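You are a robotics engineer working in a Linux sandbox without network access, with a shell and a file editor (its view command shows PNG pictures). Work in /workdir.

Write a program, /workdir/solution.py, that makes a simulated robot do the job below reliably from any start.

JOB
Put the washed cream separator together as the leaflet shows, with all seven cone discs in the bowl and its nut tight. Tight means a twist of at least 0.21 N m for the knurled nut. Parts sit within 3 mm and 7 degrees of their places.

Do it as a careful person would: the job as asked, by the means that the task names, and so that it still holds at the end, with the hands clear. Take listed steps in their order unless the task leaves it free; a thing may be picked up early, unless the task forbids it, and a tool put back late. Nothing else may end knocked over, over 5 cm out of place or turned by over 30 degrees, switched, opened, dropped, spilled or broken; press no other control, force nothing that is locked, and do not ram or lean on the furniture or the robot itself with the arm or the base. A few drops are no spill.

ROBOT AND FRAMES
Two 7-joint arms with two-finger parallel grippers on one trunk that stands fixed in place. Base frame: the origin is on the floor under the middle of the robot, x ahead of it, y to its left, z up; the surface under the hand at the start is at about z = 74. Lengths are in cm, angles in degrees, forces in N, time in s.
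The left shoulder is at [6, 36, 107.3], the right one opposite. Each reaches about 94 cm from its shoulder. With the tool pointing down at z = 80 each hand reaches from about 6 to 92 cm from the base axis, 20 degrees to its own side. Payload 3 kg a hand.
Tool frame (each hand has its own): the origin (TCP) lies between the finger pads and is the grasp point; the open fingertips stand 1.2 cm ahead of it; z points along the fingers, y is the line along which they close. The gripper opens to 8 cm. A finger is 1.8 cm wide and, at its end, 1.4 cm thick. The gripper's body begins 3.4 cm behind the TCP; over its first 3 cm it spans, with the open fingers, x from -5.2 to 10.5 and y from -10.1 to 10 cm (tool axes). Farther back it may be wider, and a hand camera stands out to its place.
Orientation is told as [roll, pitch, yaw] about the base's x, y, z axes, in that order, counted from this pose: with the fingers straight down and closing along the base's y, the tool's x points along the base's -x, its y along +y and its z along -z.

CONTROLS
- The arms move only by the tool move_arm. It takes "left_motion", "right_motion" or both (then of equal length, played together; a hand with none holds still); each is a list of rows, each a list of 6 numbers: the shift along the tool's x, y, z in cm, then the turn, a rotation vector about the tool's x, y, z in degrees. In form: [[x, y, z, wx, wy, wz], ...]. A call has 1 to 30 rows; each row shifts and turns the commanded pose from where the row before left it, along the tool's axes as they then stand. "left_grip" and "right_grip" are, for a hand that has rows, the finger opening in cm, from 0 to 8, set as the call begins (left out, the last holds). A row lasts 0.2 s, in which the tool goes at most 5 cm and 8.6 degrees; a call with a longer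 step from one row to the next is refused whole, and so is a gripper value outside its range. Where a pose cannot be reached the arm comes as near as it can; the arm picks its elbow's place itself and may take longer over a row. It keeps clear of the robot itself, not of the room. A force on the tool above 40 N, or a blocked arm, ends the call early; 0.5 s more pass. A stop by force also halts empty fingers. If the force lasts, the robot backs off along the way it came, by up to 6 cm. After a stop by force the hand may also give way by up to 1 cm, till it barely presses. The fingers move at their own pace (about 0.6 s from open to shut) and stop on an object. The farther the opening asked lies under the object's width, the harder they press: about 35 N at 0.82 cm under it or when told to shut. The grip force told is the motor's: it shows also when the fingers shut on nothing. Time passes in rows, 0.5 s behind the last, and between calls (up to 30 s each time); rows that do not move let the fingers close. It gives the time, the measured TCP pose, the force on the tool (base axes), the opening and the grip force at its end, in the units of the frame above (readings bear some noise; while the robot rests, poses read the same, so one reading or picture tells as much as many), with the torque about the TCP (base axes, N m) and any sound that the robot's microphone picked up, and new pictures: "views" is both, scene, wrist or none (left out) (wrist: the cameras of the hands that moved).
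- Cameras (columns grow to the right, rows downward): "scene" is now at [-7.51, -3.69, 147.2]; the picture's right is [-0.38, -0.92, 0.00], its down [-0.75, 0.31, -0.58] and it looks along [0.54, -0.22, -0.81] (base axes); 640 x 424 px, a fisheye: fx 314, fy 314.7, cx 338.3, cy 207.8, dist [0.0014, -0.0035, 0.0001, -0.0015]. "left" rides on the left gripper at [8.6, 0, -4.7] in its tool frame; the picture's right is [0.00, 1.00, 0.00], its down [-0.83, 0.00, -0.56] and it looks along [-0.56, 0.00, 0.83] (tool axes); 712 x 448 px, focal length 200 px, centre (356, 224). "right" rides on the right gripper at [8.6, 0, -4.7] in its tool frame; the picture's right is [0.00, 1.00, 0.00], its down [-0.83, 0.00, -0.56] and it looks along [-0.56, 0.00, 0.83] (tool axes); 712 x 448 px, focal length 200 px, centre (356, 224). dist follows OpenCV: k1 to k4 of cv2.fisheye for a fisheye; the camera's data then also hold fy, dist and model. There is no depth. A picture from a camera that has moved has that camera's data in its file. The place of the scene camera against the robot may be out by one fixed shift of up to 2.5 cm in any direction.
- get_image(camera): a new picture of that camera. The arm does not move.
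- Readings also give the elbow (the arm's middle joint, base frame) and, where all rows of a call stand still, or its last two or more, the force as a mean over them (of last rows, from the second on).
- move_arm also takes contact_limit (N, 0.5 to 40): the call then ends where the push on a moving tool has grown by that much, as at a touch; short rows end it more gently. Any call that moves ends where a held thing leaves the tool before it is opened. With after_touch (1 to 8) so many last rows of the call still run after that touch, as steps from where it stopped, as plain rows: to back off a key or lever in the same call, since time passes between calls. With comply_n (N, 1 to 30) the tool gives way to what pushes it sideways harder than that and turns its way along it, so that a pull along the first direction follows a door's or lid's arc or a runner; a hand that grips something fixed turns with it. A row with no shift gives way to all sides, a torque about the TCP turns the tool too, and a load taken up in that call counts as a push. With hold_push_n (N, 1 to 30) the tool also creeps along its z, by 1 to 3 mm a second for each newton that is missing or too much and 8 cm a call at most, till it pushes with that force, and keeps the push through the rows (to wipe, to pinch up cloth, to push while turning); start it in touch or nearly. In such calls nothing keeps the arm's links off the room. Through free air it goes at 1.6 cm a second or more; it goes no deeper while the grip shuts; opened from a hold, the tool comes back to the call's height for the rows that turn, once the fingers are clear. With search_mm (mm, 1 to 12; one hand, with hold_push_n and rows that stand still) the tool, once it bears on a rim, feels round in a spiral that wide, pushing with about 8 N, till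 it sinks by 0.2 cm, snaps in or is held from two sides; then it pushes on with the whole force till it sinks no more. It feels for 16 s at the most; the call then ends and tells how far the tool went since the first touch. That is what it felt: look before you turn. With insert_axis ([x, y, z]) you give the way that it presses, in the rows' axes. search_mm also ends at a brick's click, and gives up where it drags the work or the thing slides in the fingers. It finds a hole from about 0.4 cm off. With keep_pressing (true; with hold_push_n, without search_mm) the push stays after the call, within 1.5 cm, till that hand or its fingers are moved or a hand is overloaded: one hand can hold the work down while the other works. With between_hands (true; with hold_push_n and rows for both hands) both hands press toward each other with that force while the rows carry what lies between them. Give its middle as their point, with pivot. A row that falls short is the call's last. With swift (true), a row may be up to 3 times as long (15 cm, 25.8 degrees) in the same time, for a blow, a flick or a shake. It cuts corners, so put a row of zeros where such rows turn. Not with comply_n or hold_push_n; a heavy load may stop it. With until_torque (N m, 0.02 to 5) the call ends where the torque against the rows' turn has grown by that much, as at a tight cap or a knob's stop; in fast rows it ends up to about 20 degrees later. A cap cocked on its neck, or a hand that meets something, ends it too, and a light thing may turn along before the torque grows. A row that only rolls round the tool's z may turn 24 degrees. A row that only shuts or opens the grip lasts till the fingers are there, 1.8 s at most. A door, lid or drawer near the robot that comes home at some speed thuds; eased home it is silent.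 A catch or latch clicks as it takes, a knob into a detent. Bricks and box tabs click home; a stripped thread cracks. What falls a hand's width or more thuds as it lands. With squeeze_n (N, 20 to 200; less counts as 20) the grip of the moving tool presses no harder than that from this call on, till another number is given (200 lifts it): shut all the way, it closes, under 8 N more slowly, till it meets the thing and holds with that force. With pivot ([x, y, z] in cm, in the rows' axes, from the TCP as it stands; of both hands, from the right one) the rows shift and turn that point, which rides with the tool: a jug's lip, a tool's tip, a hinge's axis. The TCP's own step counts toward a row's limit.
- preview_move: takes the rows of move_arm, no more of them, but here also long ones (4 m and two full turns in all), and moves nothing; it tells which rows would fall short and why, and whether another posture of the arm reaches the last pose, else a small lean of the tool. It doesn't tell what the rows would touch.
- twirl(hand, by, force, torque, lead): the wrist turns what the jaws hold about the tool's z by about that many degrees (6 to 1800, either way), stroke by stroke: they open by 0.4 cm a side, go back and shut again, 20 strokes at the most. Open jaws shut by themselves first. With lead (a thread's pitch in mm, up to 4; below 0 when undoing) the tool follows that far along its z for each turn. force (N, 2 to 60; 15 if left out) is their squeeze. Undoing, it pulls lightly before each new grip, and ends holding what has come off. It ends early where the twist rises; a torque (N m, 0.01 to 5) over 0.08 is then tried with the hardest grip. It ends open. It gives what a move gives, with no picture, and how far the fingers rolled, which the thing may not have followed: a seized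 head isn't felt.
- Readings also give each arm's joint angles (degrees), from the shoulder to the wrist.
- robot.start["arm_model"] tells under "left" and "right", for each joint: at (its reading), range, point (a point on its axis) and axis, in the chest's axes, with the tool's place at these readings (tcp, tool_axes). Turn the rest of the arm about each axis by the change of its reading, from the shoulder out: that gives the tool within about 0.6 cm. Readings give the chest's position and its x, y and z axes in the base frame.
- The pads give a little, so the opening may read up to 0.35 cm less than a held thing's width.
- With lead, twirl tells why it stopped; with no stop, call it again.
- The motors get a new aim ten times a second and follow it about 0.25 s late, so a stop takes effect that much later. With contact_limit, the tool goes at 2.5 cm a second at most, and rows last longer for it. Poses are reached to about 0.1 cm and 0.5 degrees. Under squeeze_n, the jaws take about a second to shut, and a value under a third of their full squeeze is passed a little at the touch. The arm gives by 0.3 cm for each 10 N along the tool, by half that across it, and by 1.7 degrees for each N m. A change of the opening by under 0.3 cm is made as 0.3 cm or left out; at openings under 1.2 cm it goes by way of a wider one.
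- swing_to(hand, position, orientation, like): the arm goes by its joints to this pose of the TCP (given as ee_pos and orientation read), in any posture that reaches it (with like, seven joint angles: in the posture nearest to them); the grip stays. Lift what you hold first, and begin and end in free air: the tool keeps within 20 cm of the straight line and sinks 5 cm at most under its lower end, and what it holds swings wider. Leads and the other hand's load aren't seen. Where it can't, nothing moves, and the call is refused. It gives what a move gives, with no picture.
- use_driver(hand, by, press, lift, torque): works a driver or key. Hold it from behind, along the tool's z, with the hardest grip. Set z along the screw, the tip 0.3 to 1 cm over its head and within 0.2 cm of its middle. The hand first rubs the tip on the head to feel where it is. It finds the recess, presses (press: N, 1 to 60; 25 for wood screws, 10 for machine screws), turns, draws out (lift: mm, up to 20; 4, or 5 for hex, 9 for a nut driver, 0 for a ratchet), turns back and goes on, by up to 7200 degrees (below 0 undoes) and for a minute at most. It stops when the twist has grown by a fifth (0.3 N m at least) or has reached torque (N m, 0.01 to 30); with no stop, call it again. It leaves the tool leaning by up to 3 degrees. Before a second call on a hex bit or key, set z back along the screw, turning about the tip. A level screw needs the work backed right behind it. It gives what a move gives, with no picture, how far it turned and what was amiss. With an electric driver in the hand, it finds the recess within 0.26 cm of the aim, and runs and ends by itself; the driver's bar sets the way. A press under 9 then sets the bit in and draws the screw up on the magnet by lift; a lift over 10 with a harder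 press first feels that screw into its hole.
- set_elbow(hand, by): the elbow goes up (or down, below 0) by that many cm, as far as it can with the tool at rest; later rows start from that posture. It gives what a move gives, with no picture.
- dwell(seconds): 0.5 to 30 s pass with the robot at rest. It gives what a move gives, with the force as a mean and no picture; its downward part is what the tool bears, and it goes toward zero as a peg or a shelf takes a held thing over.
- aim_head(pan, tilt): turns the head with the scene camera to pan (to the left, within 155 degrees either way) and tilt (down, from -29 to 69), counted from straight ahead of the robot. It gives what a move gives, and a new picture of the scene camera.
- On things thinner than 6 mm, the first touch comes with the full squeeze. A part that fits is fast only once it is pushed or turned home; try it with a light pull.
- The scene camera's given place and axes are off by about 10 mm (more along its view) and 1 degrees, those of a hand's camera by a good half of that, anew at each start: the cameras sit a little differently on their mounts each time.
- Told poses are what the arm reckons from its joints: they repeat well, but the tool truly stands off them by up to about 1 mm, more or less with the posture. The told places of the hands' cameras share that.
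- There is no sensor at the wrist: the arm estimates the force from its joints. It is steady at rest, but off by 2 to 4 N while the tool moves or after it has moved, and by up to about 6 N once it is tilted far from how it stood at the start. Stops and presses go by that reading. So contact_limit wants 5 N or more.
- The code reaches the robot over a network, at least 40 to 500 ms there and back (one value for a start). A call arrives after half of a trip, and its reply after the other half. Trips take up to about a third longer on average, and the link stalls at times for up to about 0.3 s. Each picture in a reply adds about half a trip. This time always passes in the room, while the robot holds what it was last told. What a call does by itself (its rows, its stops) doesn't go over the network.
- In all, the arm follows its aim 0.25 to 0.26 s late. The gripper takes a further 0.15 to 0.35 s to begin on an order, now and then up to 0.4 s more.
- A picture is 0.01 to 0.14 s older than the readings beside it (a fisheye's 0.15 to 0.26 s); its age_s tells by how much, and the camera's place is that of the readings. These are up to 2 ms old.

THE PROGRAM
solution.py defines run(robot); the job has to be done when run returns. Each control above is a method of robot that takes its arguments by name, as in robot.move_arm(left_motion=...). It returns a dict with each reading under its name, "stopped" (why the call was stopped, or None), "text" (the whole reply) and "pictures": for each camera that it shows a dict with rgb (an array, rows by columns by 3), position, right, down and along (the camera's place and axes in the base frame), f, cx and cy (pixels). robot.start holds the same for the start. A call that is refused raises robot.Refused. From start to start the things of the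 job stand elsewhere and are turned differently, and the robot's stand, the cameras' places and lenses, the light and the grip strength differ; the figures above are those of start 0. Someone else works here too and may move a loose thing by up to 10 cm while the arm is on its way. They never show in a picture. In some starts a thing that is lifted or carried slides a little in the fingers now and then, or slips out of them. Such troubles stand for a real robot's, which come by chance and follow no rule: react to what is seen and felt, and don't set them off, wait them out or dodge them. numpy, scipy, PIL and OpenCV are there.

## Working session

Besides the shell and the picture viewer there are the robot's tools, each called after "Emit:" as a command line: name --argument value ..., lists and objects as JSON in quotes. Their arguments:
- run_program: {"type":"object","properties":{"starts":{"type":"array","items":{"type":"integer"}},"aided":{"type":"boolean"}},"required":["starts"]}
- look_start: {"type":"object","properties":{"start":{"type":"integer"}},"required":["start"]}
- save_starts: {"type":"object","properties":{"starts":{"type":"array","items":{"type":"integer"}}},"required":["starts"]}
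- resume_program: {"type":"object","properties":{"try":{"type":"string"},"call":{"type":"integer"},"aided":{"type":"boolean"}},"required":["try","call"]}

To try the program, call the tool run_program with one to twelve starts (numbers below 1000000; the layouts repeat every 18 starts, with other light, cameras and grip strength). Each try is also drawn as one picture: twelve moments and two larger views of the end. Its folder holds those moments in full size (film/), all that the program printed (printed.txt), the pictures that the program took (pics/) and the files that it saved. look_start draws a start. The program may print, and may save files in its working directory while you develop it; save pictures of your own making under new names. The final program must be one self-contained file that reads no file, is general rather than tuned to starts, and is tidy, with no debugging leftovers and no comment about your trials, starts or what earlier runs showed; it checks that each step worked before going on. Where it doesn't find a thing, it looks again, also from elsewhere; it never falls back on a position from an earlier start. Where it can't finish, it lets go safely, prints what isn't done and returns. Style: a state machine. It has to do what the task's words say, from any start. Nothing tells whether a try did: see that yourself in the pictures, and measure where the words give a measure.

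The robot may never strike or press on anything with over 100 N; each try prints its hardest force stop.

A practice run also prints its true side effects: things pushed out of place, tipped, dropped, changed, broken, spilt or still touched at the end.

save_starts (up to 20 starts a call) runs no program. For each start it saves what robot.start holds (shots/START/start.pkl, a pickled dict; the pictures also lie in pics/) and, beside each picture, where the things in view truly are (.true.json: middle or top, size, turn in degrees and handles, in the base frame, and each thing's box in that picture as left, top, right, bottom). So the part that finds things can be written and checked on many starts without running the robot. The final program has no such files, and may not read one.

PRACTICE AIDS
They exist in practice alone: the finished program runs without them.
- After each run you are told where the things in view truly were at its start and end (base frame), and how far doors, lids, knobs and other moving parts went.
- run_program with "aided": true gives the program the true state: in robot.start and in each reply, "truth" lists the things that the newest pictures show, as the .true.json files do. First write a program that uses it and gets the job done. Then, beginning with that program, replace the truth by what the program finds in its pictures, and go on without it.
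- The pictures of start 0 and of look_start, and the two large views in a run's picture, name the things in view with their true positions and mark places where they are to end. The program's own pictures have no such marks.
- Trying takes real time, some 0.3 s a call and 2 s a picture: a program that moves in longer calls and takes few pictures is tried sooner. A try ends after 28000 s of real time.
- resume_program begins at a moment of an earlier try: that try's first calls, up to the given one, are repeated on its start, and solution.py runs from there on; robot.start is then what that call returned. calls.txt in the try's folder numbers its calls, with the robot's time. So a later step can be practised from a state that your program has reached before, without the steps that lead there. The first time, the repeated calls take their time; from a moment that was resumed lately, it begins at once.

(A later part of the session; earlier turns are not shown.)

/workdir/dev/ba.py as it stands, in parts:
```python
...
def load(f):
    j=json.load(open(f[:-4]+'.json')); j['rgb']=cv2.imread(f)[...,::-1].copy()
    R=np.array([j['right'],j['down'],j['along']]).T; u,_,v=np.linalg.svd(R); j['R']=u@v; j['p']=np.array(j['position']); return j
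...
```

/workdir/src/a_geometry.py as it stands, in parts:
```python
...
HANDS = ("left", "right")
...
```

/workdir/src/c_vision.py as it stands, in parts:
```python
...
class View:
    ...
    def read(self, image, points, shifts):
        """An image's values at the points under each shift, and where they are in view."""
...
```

Emit:
run_program --starts '[36,38,40,41,42,43,44,45,46]' --aided true

```text
start 36: the program ran to its end; ended at 782 s after 346 calls; force stops 0; side effects: none; picture: runs/021_start36/film.png
truly, at the start (base frame, cm): bowl base middle [80.5, -8.8, 78.6], turned 111.0 degrees; rubber ring middle [77.5, 14.2, 76.1], turned -61.0 degrees; cone disc middle [64.1, 23.9, 77.0], turned -108.0 degrees; cone disc middle [61.8, 17.0, 77.0], turned -108.0 degrees; cone disc middle [59.5, 10.2, 77.0], turned -108.0 degrees; cone disc middle [57.3, 3.4, 77.0], turned -108.0 degrees; cone disc middle [56.8, 26.3, 77.0], turned -108.0 degrees; cone disc middle [54.6, 19.4, 77.0], turned -108.0 degrees; cone disc middle [52.3, 12.6, 77.0], turned -108.0 degrees; necked disc middle [50.1, 5.7, 77.4], turned -108.0 degrees; bowl hood middle [59.2, 36.0, 77.0], turned 12.0 degrees; milk spout middle [76.2, -28.6, 76.8], turned -152.0 degrees; cream spout middle [57.3, -28.6, 76.2], turned -104.0 degrees; float chamber middle [62.6, -48.4, 75.7], turned 15.0 degrees; float middle [44.6, -14.8, 74.8], turned -1.0 degrees; milk vat middle [83.7, -47.9, 77.1], turned -72.0 degrees
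truly, at the end (base frame, cm): milk spout middle [64.3, -5.2, 82.7], turned 135.0 degrees; cream spout middle [64.4, -8.7, 87.1], turned -135.0 degrees; float chamber middle [66.1, -7.0, 90.3], turned 0.0 degrees; milk vat middle [66.1, -7.1, 94.4], turned 18.0 degrees; vat stopper middle [66.2, -7.1, 96.0], turned -99.0 degrees
The separator is put together and its nut is tight.
MB 282 real 1887 cpu 66 ['approach -> find #36 w 5.01', 'find -> judge #54 w 8.01', 'judge -> choose #54 w 8.01']

start 38: the program ran to its end; ended at 862 s after 331 calls; force stops 0; side effects: none; picture: runs/021_start38/film.png
truly, at the start (base frame, cm): bowl base middle [54.6, -5.7, 78.6], turned 171.0 degrees; rubber ring middle [78.6, 19.3, 76.1], turned -64.0 degrees; cone disc middle [64.2, 33.7, 77.0], turned -89.0 degrees; cone disc middle [64.4, 26.5, 77.0], turned -89.0 degrees; cone disc middle [64.6, 19.3, 77.0], turned -89.0 degrees; cone disc middle [64.7, 12.1, 77.0], turned -89.0 degrees; cone disc middle [56.6, 33.6, 77.0], turned -89.0 degrees; cone disc middle [56.8, 26.4, 77.0], turned -89.0 degrees; cone disc middle [57.0, 19.2, 77.0], turned -89.0 degrees; necked disc middle [57.1, 12.0, 77.4], turned -89.0 degrees; bowl hood middle [57.9, 44.5, 77.0], turned -35.0 degrees; milk spout middle [78.3, -21.1, 76.8], turned 76.0 degrees; cream spout middle [59.5, -25.4, 76.2], turned -140.0 degrees; float chamber middle [61.9, -47.6, 75.7], turned 88.0 degrees; float middle [47.8, 9.9, 74.8], turned 87.0 degrees; milk vat middle [78.6, -42.3, 77.1], turned 79.0 degrees
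truly, at the end (base frame, cm): milk spout middle [64.3, -0.2, 82.7], turned 135.0 degrees; cream spout middle [64.4, -3.7, 87.1], turned -137.0 degrees; float chamber middle [66.3, -2.0, 90.3], turned 72.0 degrees; milk vat middle [66.3, -2.1, 94.4], turned 119.0 degrees; vat stopper middle [66.3, -2.1, 96.0], turned -87.0 degrees
The separator is put together and its nut is tight.
MB 281 real 1961 cpu 86 []

start 40: the program ran to its end; ended at 835 s after 358 calls; force stops 0; side effects: none; picture: runs/021_start40/film.png
truly, at the start (base frame, cm): bowl base middle [89.2, 16.4, 78.6], turned 88.0 degrees; rubber ring middle [78.7, 11.3, 76.1], turned -93.0 degrees; cone disc middle [63.3, 27.2, 77.0], turned -86.0 degrees; cone disc middle [63.8, 20.0, 77.0], turned -86.0 degrees; cone disc middle [64.3, 12.8, 77.0], turned -86.0 degrees; cone disc middle [64.8, 5.7, 77.0], turned -86.0 degrees; cone disc middle [55.7, 26.7, 77.0], turned -86.0 degrees; cone disc middle [56.2, 19.5, 77.0], turned -86.0 degrees; cone disc middle [56.7, 12.3, 77.0], turned -86.0 degrees; necked disc middle [57.2, 5.2, 77.4], turned -86.0 degrees; bowl hood middle [81.7, 30.7, 77.0], turned 152.0 degrees; milk spout middle [75.4, -25.4, 76.8], turned -92.0 degrees; cream spout middle [59.9, -33.1, 76.2], turned -71.0 degrees; float chamber middle [62.2, -60.7, 75.7], turned -135.0 degrees; float middle [78.0, -12.8, 74.8], turned 82.0 degrees; milk vat middle [83.7, -48.0, 77.1], turned 178.0 degrees
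truly, at the end (base frame, cm): milk spout middle [64.3, -10.2, 82.7], turned 135.0 degrees; cream spout middle [64.2, -13.6, 87.1], turned -137.0 degrees; float chamber middle [66.0, -11.9, 90.3], turned -129.0 degrees; milk vat middle [66.0, -11.9, 94.4], turned 154.0 degrees; vat stopper middle [66.1, -12.0, 96.0], turned -115.0 degrees
The separator is put together and its nut is tight.
MB 281 real 2050 cpu 68 ['grasp -> choose #196 w 4.15', 'approach -> find #199 w 4.15', 'find -> judge #217 w 7.96', 'judge -> choose #217 w 7.96']

start 41: the program ran to its end; ended at 858 s after 318 calls; force stops 0; side effects: none; picture: runs/021_start41/film.png
truly, at the start (base frame, cm): bowl base middle [83.5, 7.4, 78.6], turned -4.0 degrees; rubber ring middle [74.2, 21.7, 76.1], turned -89.0 degrees; cone disc middle [61.6, 33.2, 77.0], turned -87.0 degrees; cone disc middle [62.0, 26.1, 77.0], turned -87.0 degrees; cone disc middle [62.4, 18.9, 77.0], turned -87.0 degrees; cone disc middle [62.8, 11.7, 77.0], turned -87.0 degrees; cone disc middle [54.0, 32.8, 77.0], turned -87.0 degrees; cone disc middle [54.4, 25.6, 77.0], turned -87.0 degrees; cone disc middle [54.8, 18.4, 77.0], turned -87.0 degrees; necked disc middle [55.2, 11.3, 77.4], turned -87.0 degrees; bowl hood middle [83.0, 41.9, 77.0], turned -72.0 degrees; milk spout middle [77.5, -13.3, 76.8], turned -107.0 degrees; cream spout middle [59.2, -26.1, 76.2], turned 81.0 degrees; float chamber middle [55.9, -42.9, 75.7], turned 74.0 degrees; float middle [47.8, -25.7, 74.8], turned 161.0 degrees; milk vat middle [75.0, -34.8, 77.1], turned -3.0 degrees
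truly, at the end (base frame, cm): milk spout middle [64.2, -0.1, 82.7], turned 135.0 degrees; cream spout middle [64.4, -3.7, 87.1], turned -135.0 degrees; float chamber middle [66.2, -1.9, 90.3], turned 35.0 degrees; milk vat middle [66.2, -1.9, 94.4], turned 26.0 degrees; vat stopper middle [66.3, -1.9, 96.0], turned -111.0 degrees
The separator is put together and its nut is tight.
MB 281 real 2159 cpu 83 []

start 42: the program ran to its end; ended at 767 s after 324 calls; force stops 0; side effects: none; picture: runs/021_start42/film.png
truly, at the start (base frame, cm): bowl base middle [87.8, 4.2, 78.6], turned -47.0 degrees; rubber ring middle [81.1, 28.7, 76.1], turned -91.0 degrees; cone disc middle [66.3, 37.5, 77.0], turned -80.0 degrees; cone disc middle [67.5, 30.5, 77.0], turned -80.0 degrees; cone disc middle [68.8, 23.4, 77.0], turned -80.0 degrees; cone disc middle [70.1, 16.3, 77.0], turned -80.0 degrees; cone disc middle [58.8, 36.2, 77.0], turned -80.0 degrees; cone disc middle [60.1, 29.1, 77.0], turned -80.0 degrees; cone disc middle [61.3, 22.0, 77.0], turned -80.0 degrees; necked disc middle [62.6, 14.9, 77.4], turned -80.0 degrees; bowl hood middle [90.9, 52.9, 77.0], turned 61.0 degrees; milk spout middle [77.8, -13.6, 76.8], turned -142.0 degrees; cream spout middle [59.4, -4.0, 76.2], turned 91.0 degrees; float chamber middle [64.6, -41.0, 75.7], turned -178.0 degrees; float middle [59.5, -22.2, 74.8], turned -152.0 degrees; milk vat middle [84.2, -36.0, 77.1], turned 100.0 degrees
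truly, at the end (base frame, cm): milk spout middle [69.3, 4.8, 82.7], turned 135.0 degrees; cream spout middle [69.4, 1.2, 87.1], turned -135.0 degrees; float chamber middle [71.1, 3.0, 90.3], turned 116.0 degrees; milk vat middle [71.2, 3.0, 94.4], turned 140.0 degrees; vat stopper middle [71.3, 2.9, 96.0], turned -120.0 degrees
The separator is put together and its nut is tight.
MB 281 real 1863 cpu 60 []

start 43: the program ran to its end; ended at 1017 s after 478 calls; force stops 0; side effects: none; picture: runs/021_start43/film.png
truly, at the start (base frame, cm): bowl base middle [80.1, -9.1, 78.6], turned -82.0 degrees; rubber ring middle [76.3, 20.0, 76.1], turned -96.0 degrees; cone disc middle [65.1, 30.8, 77.0], turned -92.0 degrees; cone disc middle [64.8, 23.6, 77.0], turned -92.0 degrees; cone disc middle [64.5, 16.4, 77.0], turned -92.0 degrees; cone disc middle [64.2, 9.2, 77.0], turned -92.0 degrees; cone disc middle [57.5, 31.1, 77.0], turned -92.0 degrees; cone disc middle [57.2, 23.9, 77.0], turned -92.0 degrees; cone disc middle [56.9, 16.7, 77.0], turned -92.0 degrees; necked disc middle [56.6, 9.5, 77.4], turned -92.0 degrees; bowl hood middle [73.1, 42.2, 77.0], turned -158.0 degrees; milk spout middle [75.9, -22.3, 76.8], turned 168.0 degrees; cream spout middle [52.5, -20.6, 76.2], turned -156.0 degrees; float chamber middle [56.6, -50.8, 75.7], turned 160.0 degrees; float middle [52.2, -7.1, 74.8], turned -9.0 degrees; milk vat middle [77.1, -43.8, 77.1], turned -86.0 degrees
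truly, at the end (base frame, cm): milk spout middle [65.0, -4.7, 82.7], turned 112.0 degrees; cream spout middle [64.3, -8.9, 87.1], turned -134.0 degrees; float chamber middle [66.1, -7.0, 90.3], turned 137.0 degrees; milk vat middle [66.2, -7.0, 94.4], turned -53.0 degrees; vat stopper middle [66.3, -7.1, 96.0], turned -125.0 degrees
The separator is put together and its nut is tight.
MB 281 real 2212 cpu 98 ['carry -> lost #192 w 0.00', 'lost -> find #194 w 5.46', 'find -> judge #221 w 7.96', 'judge -> choose #221 w 7.96', 'carry -> lost #229 w 0.00', 'lost -> find #231 w 5.46', 'find -> judge #258 w 7.96', 'judge -> choose #258 w 7.96', 'grasp -> find #266 w 6.01', 'find -> judge #293 w 8.00', 'judge -> choose #293 w 8.00', 'check -> find #375 w 8.00', 'find -> judge #393 w 8.00', 'judge -> choose #393 w 8.00']

start 44: the program ran to its end; ended at 1166 s after 479 calls; force stops 0; side effects: none; picture: runs/021_start44/film.png
truly, at the start (base frame, cm): bowl base middle [89.7, 26.2, 78.6], turned 70.0 degrees; rubber ring middle [77.3, 22.7, 76.1], turned -106.0 degrees; cone disc middle [62.3, 36.6, 77.0], turned -92.0 degrees; cone disc middle [62.1, 29.4, 77.0], turned -92.0 degrees; cone disc middle [61.8, 22.2, 77.0], turned -92.0 degrees; cone disc middle [61.6, 15.0, 77.0], turned -92.0 degrees; cone disc middle [54.8, 36.9, 77.0], turned -92.0 degrees; cone disc middle [54.5, 29.7, 77.0], turned -92.0 degrees; cone disc middle [54.2, 22.5, 77.0], turned -92.0 degrees; necked disc middle [54.0, 15.3, 77.4], turned -92.0 degrees; bowl hood middle [87.5, 1.6, 77.0], turned -84.0 degrees; milk spout middle [75.9, -16.6, 76.8], turned 95.0 degrees; cream spout middle [58.4, -16.5, 76.2], turned -76.0 degrees; float chamber middle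 [61.1, -38.5, 75.7], turned -9.0 degrees; float middle [61.0, -2.4, 74.8], turned -133.0 degrees; milk vat middle [93.9, -36.2, 77.1], turned 162.0 degrees
truly, at the end (base frame, cm): milk spout middle [69.3, -0.3, 82.7], turned 135.0 degrees; cream spout middle [69.2, -3.7, 87.1], turned -137.0 degrees; float chamber middle [71.1, -2.0, 90.3], turned -68.0 degrees; milk vat middle [71.0, -2.0, 94.4], turned 129.0 degrees; vat stopper middle [71.1, -2.0, 96.0], turned -128.0 degrees
The separator is put together, but its nut was not felt to be tight.
MB 281 real 3026 cpu 84 ['tighten -> tighten #301 w 4.18', 'carry -> lost #398 w 0.00', 'lost -> find #400 w 1.30', 'find -> judge #418 w 7.99', 'judge -> choose #418 w 7.99']

start 45: the program ran to its end; ended at 762 s after 339 calls; force stops 1, the hardest at 40 N; side effects: none; picture: runs/021_start45/film.png
truly, at the start (base frame, cm): bowl base middle [81.3, -21.2, 78.6], turned -37.0 degrees; rubber ring middle [80.3, -1.8, 76.1], turned -55.0 degrees; cone disc middle [56.2, 23.3, 77.0], turned -79.0 degrees; cone disc middle [57.6, 16.2, 77.0], turned -79.0 degrees; cone disc middle [58.9, 9.1, 77.0], turned -79.0 degrees; cone disc middle [60.3, 2.1, 77.0], turned -79.0 degrees; cone disc middle [48.7, 21.8, 77.0], turned -79.0 degrees; cone disc middle [50.1, 14.7, 77.0], turned -79.0 degrees; cone disc middle [51.5, 7.7, 77.0], turned -79.0 degrees; necked disc middle [52.8, 0.6, 77.4], turned -79.0 degrees; bowl hood middle [83.1, 22.2, 77.0], turned 96.0 degrees; milk spout middle [69.4, -36.1, 76.8], turned 91.0 degrees; cream spout middle [52.8, -34.5, 76.2], turned -48.0 degrees; float chamber middle [61.8, -58.8, 75.7], turned -145.0 degrees; float middle [57.2, -13.8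, 74.8], turned 5.0 degrees; milk vat middle [85.7, -45.7, 77.1], turned -16.0 degrees
truly, at the end (base frame, cm): bowl base middle [66.0, -17.0, 84.6], turned -4.0 degrees; rubber ring middle [66.0, -16.9, 81.6], turned -53.0 degrees; bowl hood middle [66.0, -16.9, 84.9], turned 38.0 degrees; milk spout middle [64.2, -15.3, 82.7], turned 134.0 degrees; cream spout middle [64.0, -18.7, 87.1], turned -137.0 degrees; float chamber middle [65.9, -17.0, 90.3], turned -148.0 degrees; float middle [65.9, -17.0, 90.5], turned -156.0 degrees; milk vat middle [65.9, -17.1, 94.4], turned -67.0 degrees; vat stopper middle [65.9, -17.1, 96.0], turned 5.0 degrees; draining board middle [54.5, 11.9, 76.2], turned -79.0 degrees
The separator is put together and its nut is tight.
MB 282 real 1940 cpu 86 []

start 46: the program ran to its end; ended at 285 s after 143 calls; force stops 0; side effects: separator ring is still touched; picture: runs/021_start46/film.png
truly, at the start (base frame, cm): bowl base middle [66.6, -8.2, 78.6], turned -89.0 degrees; rubber ring middle [62.3, 18.6, 76.1], turned -95.0 degrees; cone disc middle [46.1, 29.2, 77.0], turned -90.0 degrees; cone disc middle [46.1, 22.0, 77.0], turned -90.0 degrees; cone disc middle [46.0, 14.8, 77.0], turned -90.0 degrees; cone disc middle [46.0, 7.6, 77.0], turned -90.0 degrees; cone disc middle [38.5, 29.3, 77.0], turned -90.0 degrees; cone disc middle [38.5, 22.1, 77.0], turned -90.0 degrees; cone disc middle [38.4, 14.9, 77.0], turned -90.0 degrees; necked disc middle [38.4, 7.7, 77.4], turned -90.0 degrees; bowl hood middle [50.5, 38.7, 77.0], turned 66.0 degrees; milk spout middle [66.1, -27.3, 76.8], turned -70.0 degrees; cream spout middle [45.3, -28.2, 76.2], turned -116.0 degrees; float chamber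 middle [34.7, -45.5, 75.7], turned -4.0 degrees; float middle [38.5, -11.1, 74.8], turned 87.0 degrees; milk vat middle [52.9, -49.1, 77.1], turned 152.0 degrees
truly, at the end (base frame, cm): bowl base middle [51.0, -7.0, 84.6], turned -89.0 degrees; rubber ring middle [32.1, 40.8, 106.8], turned -129.0 degrees; cone disc middle [46.1, 29.2, 77.0], turned -90.0 degrees; cone disc middle [46.1, 22.0, 77.0], turned -90.0 degrees; cone disc middle [46.0, 14.8, 77.0], turned -90.0 degrees; cone disc middle [46.0, 7.6, 77.0], turned -90.0 degrees; cone disc middle [38.5, 29.3, 77.0], turned -90.0 degrees; cone disc middle [38.5, 22.1, 77.0], turned -90.0 degrees; cone disc middle [38.4, 14.9, 77.0], turned -90.0 degrees; necked disc middle [38.4, 7.7, 77.4], turned -90.0 degrees; bowl hood middle [50.5, 38.7, 77.0], turned 66.0 degrees; milk spout middle [66.1, -27.3, 76.8], turned -70.0 degrees; cream spout middle [45.3, -28.2, 76.2], turned -116.0 degrees; float chamber middle [34.7, -45.5, 75.7], turned -4.0 degrees; float middle [38.5, -11.1, 74.8], turned 87.0 degrees; milk vat middle [52.9, -49.1, 77.1], turned 152.0 degrees
Stopped: the rubber ring is not to be found. Not done: rubber ring, cone disc, cone disc, cone disc, cone disc, cone disc, cone disc, cone disc, necked disc, bowl hood, knurled nut, milk spout, cream spout, float chamber, float, milk vat, stopper.
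MB 285 real 421 cpu 50 ['check -> find #69 w 2.24']
```

```bash
cd /workdir && python3 dev/odd.py '021_start46' '021_start43' '021_start44' | cut -c1-200
```

```text
== 021_start43
STEP 10 hood try 1 #185 left across [73.01 42.1 74.01] 8/0 -38/0 cost 0.40
 #190 [72.92 42.22 87.37] w 0.00 row 4 (left hand): the held thing left the tool
 #191 refit_held hood score 0.01 d [-0.07 -0.02 0.] rot [0.1 -1.4 0.] err [-2.57 -0.43 7.25] truetilt 0
 !! carry -> lost #192 w 0.00
 !! lost -> find #194 w 5.46
 #211 anyhow hood 3 at [48.24 43.42 77.25] -> [46.01 44.65 78.23] tilt 95 score 0.07 err [-29.59 2.05 1.23] truetilt 0
 #220 anyhow hood 3 at [75.39 42.76 76.92] -> [75.53 42.64 77.1] tilt 0 score 0.63 err [-0.07 0.04 0.1] truetilt 0
 !! find -> judge #221 w 7.96
 !! judge -> choose #221 w 7.96
STEP 10 hood try 2 #222 left across [75.52 42.63 74.05] 7/0 -38/0 cost 0.40
 #227 [75.51 42.75 87.33] w 0.00 row 4 (left hand): the held thing left the tool
 #228 refit_held hood score 0.00 d [-0.02 0.01 0.] rot [-0.1 -0.3 -0.] err [-0.21 -0.25 7.24] truetilt 0
 !! carry -> lost #229 w 0.00
 !! lost -> find #231 w 5.46
 #248 anyhow hood 3 at [60.28 19.44 76.99] -> [61.84 17.72 77.72] tilt 135 score 0.14 err [-13.86 -25.18 0.72] truetilt 0
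 #257 anyhow hood 3 at [75.62 42.87 77.1] -> [75.63 42.92 77.08] tilt 0 score 0.62 err [-0.07 0.02 0.08] truetilt 0
 !! find -> judge #258 w 7.96
 !! judge -> choose #258 w 7.96
STEP 10 hood try 3 #259 left across [75.62 42.91 74.02] -22/8 -38/8 cost 1.62
 !! grasp -> find #266 w 6.01
 #283 anyhow hood 3 at [60.54 19.52 76.98] -> [61.97 19.41 78.79] tilt 138 score 0.14 err [-20.43 -22.39 1.79] truetilt 0
 #292 anyhow hood 3 at [82.33 41.78 77.06] -> [82.26 41.76 77.07] tilt 1 score 0.63 err [-0.14 -0.04 0.07] truetilt 0
 !! find -> judge #293 w 8.00
 !! judge -> choose #293 w 8.00
STEP 10 hood try 4 #294 left across [82.21 41.73 74.01] 8/7 -38/8 cost 1.88
 #328 twirl [65.94 -7.03 89.82] w 4.20 TIGHT {'fingers rolled': 508.0, 'strokes': 5}
STEP 11 nut try 1 #308 right across [48.12 7.41 73.98] 45/0 22/0 cost 0.41
 twist 0.47 [(0.08, 22.0), (0.1, 22.1), (0.65, -12.9), (0.18, -13.7)]
STEP 12 milk try 1 #338 right channel [78.32 -22.76 74.01] -12/0 -45/0 cost 4.79
 #347 refit_held milk score 0.37 d [-0.09 0.04 0.01] rot [-0.3 0.2 -0.2] err [0.03 -0.13 -0.02] truetilt 1
STEP 13 cream try 1 #354 right wall [54.81 -19.63 73.97] 61/0 82/0 cost 1.21
 #360 refit_held cream score 0.35 d [0.04 -0.08 0.14] rot [-0.2 -0.2 -0.7] err [-0.06 0.17 -0.14] truetilt 0
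 #363 refit_held cream score 0.31 d [0.04 -0.01 -0.07] rot [-0.4 -0.1 -0.7] err [-0.01 0.12 -0.17] truetilt 1
 #368 refit_seated cream score 0.30 d [-0.04 0.04 0.43] rot [-0.4 -0.3 -15.1] err [0.01 -0.99 0.11] truetilt 3
 #371 refit_seated cream score 0.33 d [-0.02 0.05 0.44] rot [-0.5 -0. -14.7] err [0.04 -0.99 0.12] truetilt 3
 #374 refit_seated cream score 0.33 d [-0. 0.06 0.43] rot [-0.6 0.2 -14.8] err [0.06 -0.98 0.13] truetilt 3
 !! check -> find #375 w 8.00
 #392 anyhow cream 3 at [66.02 -7.08 87.08] -> [66.12 -6.35 87.28] tilt 3 score 0.68 err [0.03 -0.03 -0.03] truetilt 3
 !! find -> judge #393 w 8.00
 !! judge -> choose #393 w 8.00
STEP 13 cream try 2 #394 right wall [66.09 -6.47 85.08] 23/3 45/0 cost 0.02
 #412 [62.51 -3.71 89.98] w 0.32 row 6 (right hand): TOUCH
== 021_start44
STEP 0 hood try 1 #33 left across [87.56 1.63 74.03] -23/34 -52/34 cost 23.92 ASIDE [73.08 48.02 74.02]
STEP 0 milk try 2 #46 right wall [76.26 -19.07 74.02] -10/0 30/0 cost 4.56 ASIDE [73.12 -23.98 73.97]
STEP 0 base try 3 #59 left across [89.8 26.2 74.13] 7/16 -37/16 cost 12.06
 #248 twirl [70.94 -1.98 89.76] w 4.21 TIGHT {'fingers rolled': 538.0, 'strokes': 5}
STEP 11 nut try 1 #227 left across [54.17 2.53 73.97] -143/8 -30/8 cost 2.44
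 twist 0.22 [(-0.08, 30.2), (0.12, 30.3), (0.1, -5.3), (-0.12, -5.9)]
 twist 0.19 [(-0.14, 30.0), (-0.26, 29.9), (0.2, -5.8), (0.01, -6.3)]
 twist 0.06 [(-0.19, 29.9), (-0.23, 30.0), (0.07, -5.8), (0.01, -5.8)]
 twist 0.03 [(-0.09, 29.9), (-0.06, 30.0), (-0.13, -6.1), (-0.1, -6.1)]
 #274 twirl [71.11 -2.04 89.84] w 4.03 TIGHT {'fingers rolled': 36.0, 'strokes': 2}
 twist 0.00 [(-0.26, 29.7), (-0.23, 29.7), (-0.17, -5.9), (-0.17, -5.9)]
 twist 0.02 [(0.01, 29.9), (-0.02, 29.9), (-0.18, -6.5), (-0.16, -6.4)]
 twist 0.07 [(-0.09, 29.6), (-0.11, 29.6), (-0.21, -5.9), (-0.28, -6.4)]
 twist 0.04 [(-0.21, 29.8), (-0.22, 29.7), (-0.16, -5.9), (-0.2, -5.9)]
 !! tighten -> tighten #301 w 4.18
 #305 twirl [71.1 -1.97 89.91] w 4.14 TIGHT {'fingers rolled': 37.0, 'strokes': 2}
 twist 0.05 [(-0.08, 29.9), (-0.07, 29.9), (-0.16, -6.1), (-0.21, -6.1)]
 twist 0.07 [(-0.23, 29.7), (-0.31, 29.7), (-0.09, -6.1), (-0.16, -6.1)]
 twist 0.07 [(-0.01, 29.8), (-0.03, 29.8), (-0.08, -6.1), (-0.15, -6.1)]
 twist 0.03 [(-0.04, 29.9), (-0.06, 29.9), (-0.04, -6.0), (-0.07, -6.2)]
 #331 twirl [71.06 -2.06 89.82] w 4.14 TIGHT {'fingers rolled': 46.0, 'strokes': 2}
 twist 0.10 [(-0.01, 30.1), (-0.04, 30.1), (0.0, -5.8), (-0.1, -5.8)]
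 twist 0.08 [(-0.12, 29.7), (-0.13, 29.7), (-0.08, -5.6), (-0.16, -6.1)]
 twist 0.08 [(-0.22, 30.0), (-0.25, 30.0), (-0.12, -5.8), (-0.2, -6.3)]
 twist 0.16 [(-0.12, 30.0), (-0.09, 30.0), (0.09, -5.8), (-0.07, -6.3)]
STEP 12 milk try 1 #359 right channel [73.12 -23.98 73.97] -45/0 -45/0 cost 4.51
 #365 refit_held milk score 0.29 d [-0.03 0.06 0.1] rot [0.1 0.9 0.] err [0.1 0.07 -0.08] truetilt 0
 #368 refit_held milk score 0.30 d [-0.02 -0.02 -0.] rot [-0.1 0.1 0.1] err [0.06 0.01 -0.14] truetilt 1
STEP 14 chamber try 1 #391 right wall [61.25 -38.44 74.02] 53/0 0/0 cost 0.63
 #396 [65.09 -41.3 88.09] w 0.00 row 5 (right hand): the held thing left the tool
 #397 refit_held chamber score 0.01 d [-0. 0.04 0.] rot [0. 0.4 0.] err [0.55 -0.28 11.2] truetilt 0
 !! carry -> lost #398 w 0.00
 !! lost -> find #400 w 1.30
 #417 anyhow chamber 3 at [60.68 -38.11 76.67] -> [60.79 -38.13 75.67] tilt 1 score 0.74 err [0.19 0.07 -0.03] truetilt 0
 !! find -> judge #418 w 7.99
 !! judge -> choose #418 w 7.99
STEP 14 chamber try 2 #419 right wall [60.81 -38.13 73.95] 60/1 0/0 cost 0.80
STEP 16 vat try 1 #448 right wall [93.96 -36.18 74.13] 45/23 8/23 cost 12.45
 #454 refit_held vat score 0.55 d [-0.3 0.03 0.43] rot [-0.7 -0. -0.] err [0.13 0.05 -0.06] truetilt 1
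== 021_start46
STEP 1 ring try 1 #50 left inside [62.24 18.6 75.89] 45/0 -45/0 cost 1.06
 #62 refit_seated ring score 0.08 d [0. -0. 1.4] rot [-0.3 0.8 0.] err [-0.26 0.19 -8.17] truetilt 1
 #65 refit_seated ring score 0.08 d [-0.01 -0.02 -0.1] rot [0.8 -1.1 0.] err [1.62 0.57 -10.07] truetilt 0
 #68 refit_seated ring score 0.08 d [-0.01 -0.02 -0.12] rot [1. -0.5 0.] err [-0.27 -1.72 -10.09] truetilt 0
 !! check -> find #69 w 2.24
 #87 anyhow ring 3 at [50.93 -7.01 81.63] -> [50.9 -7.03 81.7] tilt 3 score 0.10 err [18.6 -47.93 -25.3] truetilt 1
 #102 anyhow ring 3 at [50.93 -7.01 81.63] -> [50.93 -7.52 82.06] tilt 6 score 0.10 err [18.63 -48.32 -24.94] truetilt 0
 #117 anyhow ring 3 at [50.93 -7.01 81.63] -> [50.51 -7.57 82.57] tilt 7 score 0.11 err [18.31 -48.37 -24.43] truetilt 0
 #132 anyhow ring 3 at [50.93 -7.01 81.63] -> [50.91 -7.53 82.08] tilt 6 score 0.10 err [18.61 -48.43 -24.92] truetilt 0
 #142 anyhow ring 3 at [88.86 23.58 77.06] -> [91.06 26.07 80.12] tilt 42 score 0.13 err [7.26 -1.63 -10.18] truetilt 10
```

```bash
cd /workdir && cat dev/rec.py; python3 dev/rec.py 021_start46 50 63 | cut -c1-220; python3 dev/rec.py 021_start44 244 275 | cut -c1-220
```

```text
import sys; exec(open('/workdir/dev/use.py').read())
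R=pickle.load(open(f'/workdir/runs/{sys.argv[1]}/rec.pkl','rb'))
a,b=(int(x) for x in sys.argv[2:4]) if len(sys.argv)>3 else (0,len(R))
for i,(n,k,r) in list(enumerate(R))[a:b]:
    if isinstance(r,str): print(i,n,r[:100]); continue
    if n in('preview_move','get_image'): print(i,n,k.get('camera',''),'' if n=='get_image' else 'every row' in r['text']); continue
    for h in HANDS:
        if h+'_motion' in k or k.get('hand')==h:
            t=Pose(r[h+'_ee_pos'],Rotation.from_euler('xyz',r[h+'_orientation'],degrees=True).as_matrix()@FINGERS_DOWN)
            po=posture(h,t.p[None],t.R[None])
            print(i,h[0],'t%.0f'%r['t'],len(k.get(h+'_motion',[])),t.p,toolstr(t),'w',r[h+'_gripper_width'],'F',np.round(r[h+'_ft_force']),*(['J',np.round(r[h+'_joint angles']),'roll %.0f'%po[2][0]] if '-j' in sys.argv else []),{a:b for a,b in k.items() if 'motion' not in a and a!='insert_axis'} or '',(r['stopped'] or '')[-30:])
50 l t112 14 [62.14 18.53 85.02] 45/0 w 1.27 F [ 3.  0. -0.] {'left_grip': 1.3} 
51 get_image left 
52 l t114 10 [62.28 18.7  80.1 ] 45/0 w 1.27 F [2. 2. 1.] {'contact_limit': 7.0} 
53 l t117 7 [62.3  18.7  77.11] 45/1 w 1.27 F [1. 2. 0.] {'contact_limit': 7.0} 
54 l t122 1 [62.3  18.68 77.12] 45/0 w 2.05 F [1. 2. 0.] {'squeeze_n': 200, 'left_grip': 2.6} 
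55 l t127 20 [50.98 -7.08 91.86] -45/0 w 2.08 F [2. 0. 0.]  
56 get_image left 
57 l t128 2 [50.97 -7.04 91.  ] -45/1 w 2.08 F [2. 1. 0.] {'contact_limit': 7.0} 
58 l t131 10 [51.   -7.03 86.16] -45/1 w 2.08 F [2. 1. 0.] {'contact_limit': 7.0} 
59 l t132 1 [51.02 -7.02 86.16] -45/1 w 1.66 F [2. 1. 0.] {'left_grip': 1.75} 
60 l t138 1 [51.01 -7.03 86.16] -45/1 w 2.18 F [2. 1. 0.] {'left_grip': 3.2} 
61 l t139 4 [51.   -7.02 92.16] -45/1 w 2.21 F [ 3.  1. -1.]  
62 get_image left 
244 r t544 0 [70.97 -1.99 89.46] -100/0 w 4.21 F [ 2.  1. -0.] {'hand': 'right', 'by': 850, 'force': 35, 'torque': 0.315, 'lead': 1.5} 
245 r t545 1 [71.1  -1.93 89.94] -100/0 w 4.21 F [ 1. -0.  0.] {'contact_limit': 7.0} 
246 r t605 0 [70.98 -1.95 89.52] -50/1 w 4.21 F [1. 0. 0.] {'hand': 'right', 'by': 850, 'force': 35, 'torque': 0.315, 'lead': 1.5} 
247 r t606 1 [71.03 -1.95 89.93] -50/0 w 4.21 F [ 0.  1. -0.] {'contact_limit': 7.0} 
248 r t654 0 [70.94 -1.98 89.76] -6/1 w 4.21 F [1. 0. 1.] {'hand': 'right', 'by': 850, 'force': 35, 'torque': 0.315, 'lead': 1.5} t rose to the torque asked for
249 r t655 2 [70.94 -1.98 91.78] -6/1 w 4.21 F [ 1. -0.  1.]  
250 r t657 5 [71.13 -2.03 91.47] 30/0 w 4.21 F [2. 0. 1.]  
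251 r t658 4 [71.1  -1.94 89.4 ] 30/0 w 4.21 F [1. 0. 0.] {'contact_limit': 7.0} 
252 r t660 1 [71.06 -1.9  89.42] 30/0 w 2.63 F [0. 1. 0.] {'squeeze_n': 200, 'right_grip': 0.0} 
253 r t668 30 [71.08 -1.95 89.42] -5/0 w 2.63 F [ 1.  0. -0.] {'until_torque': 0.63} 
254 r t669 1 [71.08 -1.95 89.42] -6/0 w 4.21 F [ 1.  0. -0.] {'right_grip': 4.2} 
255 r t670 2 [71.06 -1.94 91.45] -6/0 w 4.21 F [0. 1. 0.]  
256 r t672 5 [71.15 -2.04 91.55] 30/0 w 4.21 F [1. 0. 1.]  
257 r t674 5 [71.1  -2.02 89.46] 30/0 w 4.21 F [ 0. -0.  0.] {'contact_limit': 7.0} 
258 r t675 1 [71.16 -1.95 89.45] 30/0 w 2.63 F [0. 1. 1.] {'squeeze_n': 200, 'right_grip': 0.0} 
259 r t684 30 [71.15 -1.97 89.45] -6/0 w 2.63 F [1. 2. 1.] {'until_torque': 0.63} 
260 r t685 1 [71.15 -1.97 89.45] -6/0 w 4.21 F [1. 2. 1.] {'right_grip': 4.2} 
261 r t686 2 [71.11 -1.95 91.42] -6/0 w 4.21 F [ 1.  0. -0.]  
262 r t688 5 [71.17 -2.02 91.45] 30/0 w 4.21 F [ 1. -1. -0.]  
263 r t689 4 [71.1  -1.96 89.51] 30/0 w 4.21 F [ 0.  1. -0.] {'contact_limit': 7.0} 
264 r t691 1 [71.09 -1.95 89.53] 30/0 w 2.63 F [ 0.  1. -0.] {'squeeze_n': 200, 'right_grip': 0.0} 
265 r t700 30 [71.09 -1.97 89.53] -6/0 w 2.63 F [ 1. -0. -0.] {'until_torque': 0.63} 
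266 r t701 1 [71.09 -1.97 89.53] -6/0 w 4.21 F [ 1.  0. -0.] {'right_grip': 4.2} 
267 r t702 2 [71.08 -1.95 91.6 ] -6/0 w 4.21 F [ 1.  1. -1.]  
268 r t704 5 [71.1  -2.06 91.47] 30/0 w 4.21 F [1. 0. 0.]  
269 r t706 4 [71.08 -2.   89.44] 30/0 w 4.21 F [ 1.  0. -0.] {'contact_limit': 7.0} 
270 r t707 1 [71.07 -1.98 89.46] 30/0 w 2.63 F [1. 0. 0.] {'squeeze_n': 200, 'right_grip': 0.0} 
271 r t715 30 [71.12 -1.98 89.46] -6/0 w 2.63 F [ 0. -1.  2.] {'until_torque': 0.63} 
272 r t716 1 [71.12 -1.98 89.46] -6/0 w 4.25 F [ 0. -0.  2.] {'right_grip': 4.2} 
273 r t717 1 [71.13 -1.97 89.83] -6/0 w 4.25 F [ 0. -0.  1.] {'contact_limit': 7.0} 
274 r t732 0 [71.11 -2.04 89.84] -48/0 w 4.03 F [ 1.  0. -0.] {'hand': 'right', 'by': 850, 'force': 35, 'torque': 0.315, 'lead': 1.5} t rose to the torque asked for
```

```bash
cd /workdir && cat dev/crop.py; python3 dev/crop.py 021_start46:56,62,65 ; grep -n "ring" runs/021_start46/log.txt | head
```

```text
# crop.py run:call[,call..] ... : middle parts of hand pictures
exec(open('/workdir/dev/replay.py').read()); ims=[]; wide='-w' in sys.argv
for a in sys.argv[1:]:
    if a[0]=='-': continue
    n,cs=a.split(':'); R=loadrun(n)
    for i in map(int,cs.split(',')):
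        while isinstance(R[i][2],str) or not R[i][2]['pictures']: i-=1
        for h,p in withrgb(R[i][2])['pictures'].items():
            im=p['rgb'][::-1,::-1]; ims.append(label((im if wide else im[20:320,206:506]).copy(),f'{n[4:]} {i}'))
sheet(ims,min(len(ims),2 if wide else 5))
9:STEP 1 ring try 1 #50 t 107 real 190 left inside [62.24 18.6  75.89] 45/0 -45/0 cost 1.06 
10:  #51 refit ring score 0.70 d [ 0.05  0.07 -0.01] rot [-0.  0. -0.] err [-0.01  0.08  0.03] truetilt 0
11:  #56 refit_held ring score 0.54 d [ 0.04 -0.09  0.02] rot [ 0.3 -0.1  0. ] err [-0.   -0.01 -0.05] truetilt 0
13:  #62 refit_seated ring score 0.08 d [ 0.  -0.   1.4] rot [-0.3  0.8  0. ] err [-0.26  0.19 -8.17] truetilt 1
14:  #65 refit_seated ring score 0.08 d [-0.01 -0.02 -0.1 ] rot [ 0.8 -1.1  0. ] err [  1.62   0.57 -10.07] truetilt 0
15:  #68 refit_seated ring score 0.08 d [-0.01 -0.02 -0.12] rot [ 1.  -0.5  0. ] err [ -0.27  -1.72 -10.09] truetilt 0
17:  #87 anyhow ring 3 at [50.93 -7.01 81.63] -> [50.9  -7.03 81.7 ] tilt 3 score 0.10 err [ 18.6  -47.93 -25.3 ] truetilt 1
18:  #102 anyhow ring 3 at [50.93 -7.01 81.63] -> [50.93 -7.52 82.06] tilt 6 score 0.10 err [ 18.63 -48.32 -24.94] truetilt 0
19:  #117 anyhow ring 3 at [50.93 -7.01 81.63] -> [50.51 -7.57 82.57] tilt 7 score 0.11 err [ 18.31 -48.37 -24.43] truetilt 0
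20:  #132 anyhow ring 3 at [50.93 -7.01 81.63] -> [50.91 -7.53 82.08] tilt 6 score 0.10 err [ 18.61 -48.43 -24.92] truetilt 0
```

View /workdir/pics/m.png

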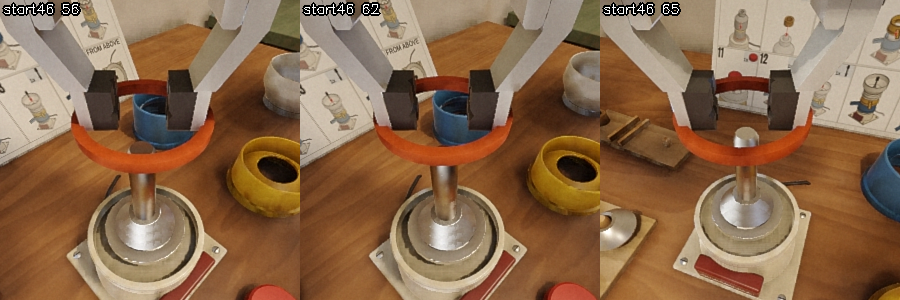

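```bash
cd /workdir && cat > /tmp/b.py <<'E'
exec(open('/workdir/dev/use.py').read())
for f in sorted(glob.glob('/workdir/runs/0[12]*/rec.pkl')):
    R=pickle.load(open(f,'rb'))
    for i,(n,k,r) in enumerate(R):
        for h in HANDS:
            if k.get(h+'_grip')==1.75:
                print(f.split('/')[-2],[(R[j][1].get(h+'_grip'),R[j][2].get(h+'_gripper_width'),R[j][2].get(h+'_gripper_force'),R[j][2].get('t')) for j in range(i-1,i+3)], r[h+'_ee_pos'][2])
E
python3 /tmp/b.py
```

```text
016_start0 [(None, 2.05, 0.0, 167.2), (1.75, 1.75, 0.0, 168.3), (None, 1.75, 0.0, 169.8), (None, None, None, None)] 86.05
016_start7 [(None, 2.11, 0.1, 153.3), (1.75, 1.64, 1.8, 154.3), (None, 1.61, 0.1, 155.7), (None, None, None, None)] 86.15
018_start1 [(None, 2.02, 0.0, 215.3), (1.75, 1.73, 0.2, 216.8), (None, 1.73, 0.0, 218.4), (None, None, None, None)] 86.13
018_start11 [(None, 2.03, 0.1, 310.9), (1.75, 1.72, 0.1, 312.6), (None, 1.72, 0.1, 314.4), (None, None, None, None)] 86.2
018_start13 [(None, 2.04, 0.1, 231.1), (1.75, 1.6, 2.7, 232.2), (None, 1.88, 0.0, 234.3), (None, None, None, None)] 86.09
018_start8 [(None, 2.15, 0.0, 349.5), (1.75, 1.6, 2.3, 351.5), (None, 1.6, 2.7, 353.3), (None, None, None, None)] 86.16
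019_start10 [(None, 2.1, 0.1, 152.6), (1.75, 1.7, 0.2, 153.6), (3.2, 3.2, 0.1, 154.8), (None, 3.2, 0.1, 156.3)] 86.08
019_start12 [(None, 2.06, 0.0, 143.3), (1.75, 1.68, 0.1, 144.7), (3.2, 3.18, 0.0, 146.2), (None, 3.18, 0.0, 147.8)] 86.09
019_start14 [(None, 2.02, 0.0, 159.2), (1.75, 1.73, 0.1, 160.5), (3.2, 3.24, 0.1, 161.7), (None, 3.24, 0.2, 163.1)] 86.11
019_start16 [(None, 2.07, 0.0, 132.3), (1.75, 1.67, 0.0, 133.5), (3.2, 3.17, 0.0, 134.7), (None, 3.17, 0.1, 136.1)] 86.13
019_start2 [(None, 2.03, 0.0, 171.9), (1.75, 1.6, 1.0, 173.2), (3.2, 3.2, 0.1, 174.5), (None, 3.2, 0.0, 176.1)] 86.12
019_start3 [(None, 2.0, 0.1, 197.4), (1.75, 1.71, 0.1, 198.7), (3.2, 3.2, 0.1, 200.1), (None, 3.2, 0.0, 201.6)] 86.11
019_start4 [(None, 2.02, 0.1, 139.9), (1.75, 1.58, 1.5, 141.2), (3.2, 3.18, 0.1, 142.4), (None, 3.18, 0.0, 143.9)] 86.1
019_start5 [(None, 2.01, 0.0, 128.1), (1.75, 1.7, 0.3, 129.3), (3.2, 3.2, 0.0, 130.5), (None, 3.2, 0.0, 131.9)] 86.07
019_start6 [(None, 2.0, 0.0, 156.9), (1.75, 1.63, 0.6, 158.2), (3.2, 3.23, 0.1, 159.4), (None, 3.23, 0.2, 160.8)] 86.08
019_start9 [(None, 1.84, 0.0, 172.4), (1.75, 1.75, 0.0, 174.3), (3.2, 3.25, 0.0, 175.6), (None, 3.25, 0.1, 177.2)] 86.1
020_start14 [(None, 2.05, 0.1, 363.3), (1.75, 1.65, 0.1, 364.5), (3.2, 3.16, 0.0, 365.7), (None, 3.16, 0.0, 367.2)] 86.08
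020_start15 [(None, 2.07, 0.1, 301.4), (1.75, 1.66, 0.0, 302.6), (3.2, 3.15, 0.1, 303.8), (None, 3.15, 0.0, 305.2)] 86.05
020_start9 [(None, 1.85, 0.0, 341.6), (1.75, 1.75, 0.1, 343.4), (3.2, 3.15, 0.1, 344.8), (None, 3.15, 0.2, 346.3)] 86.15
021_start36 [(None, 1.98, 0.0, 196.5), (1.75, 1.68, 0.0, 197.7), (3.2, 3.18, 0.2, 198.8), (None, 3.18, 0.1, 200.2)] 86.08
021_start38 [(None, 2.1, 0.1, 171.9), (1.75, 1.71, 0.0, 173.3), (3.2, 3.18, 0.1, 174.7), (None, 3.18, 0.1, 176.3)] 86.11
021_start40 [(None, 2.02, 0.0, 139.8), (1.75, 1.63, 0.2, 141.0), (3.2, 3.23, 0.0, 142.3), (None, 3.23, 0.0, 143.7)] 86.12
021_start41 [(None, 2.0, 0.1, 181.3), (1.75, 1.6, 0.2, 182.7), (3.2, 3.2, 0.0, 184.2), (None, 3.2, 0.1, 186.0)] 86.09
021_start42 [(None, 2.06, 0.0, 169.9), (1.75, 1.6, 0.7, 171.4), (3.2, 3.2, 0.1, 172.5), (None, 3.2, 0.0, 173.9)] 86.14
021_start43 [(None, 2.02, 0.1, 165.1), (1.75, 1.72, 0.0, 166.2), (3.2, 3.22, 0.0, 167.5), (None, 3.22, 0.1, 169.2)] 86.12
021_start44 [(None, 2.02, 0.0, 234.5), (1.75, 1.66, 0.0, 235.6), (3.2, 3.24, 0.0, 236.8), (None, 3.24, 0.0, 238.3)] 86.06
021_start45 [(None, 1.89, 0.1, 182.8), (1.75, 1.67, 0.1, 184.6), (3.2, 3.19, 0.0, 185.8), (None, 3.19, 0.0, 187.2)] 86.11
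021_start46 [(None, 2.08, 0.1, 130.9), (1.75, 1.66, 0.1, 132.1), (3.2, 2.18, 0.0, 137.6), (None, 2.21, 0.0, 139.0)] 86.16
```

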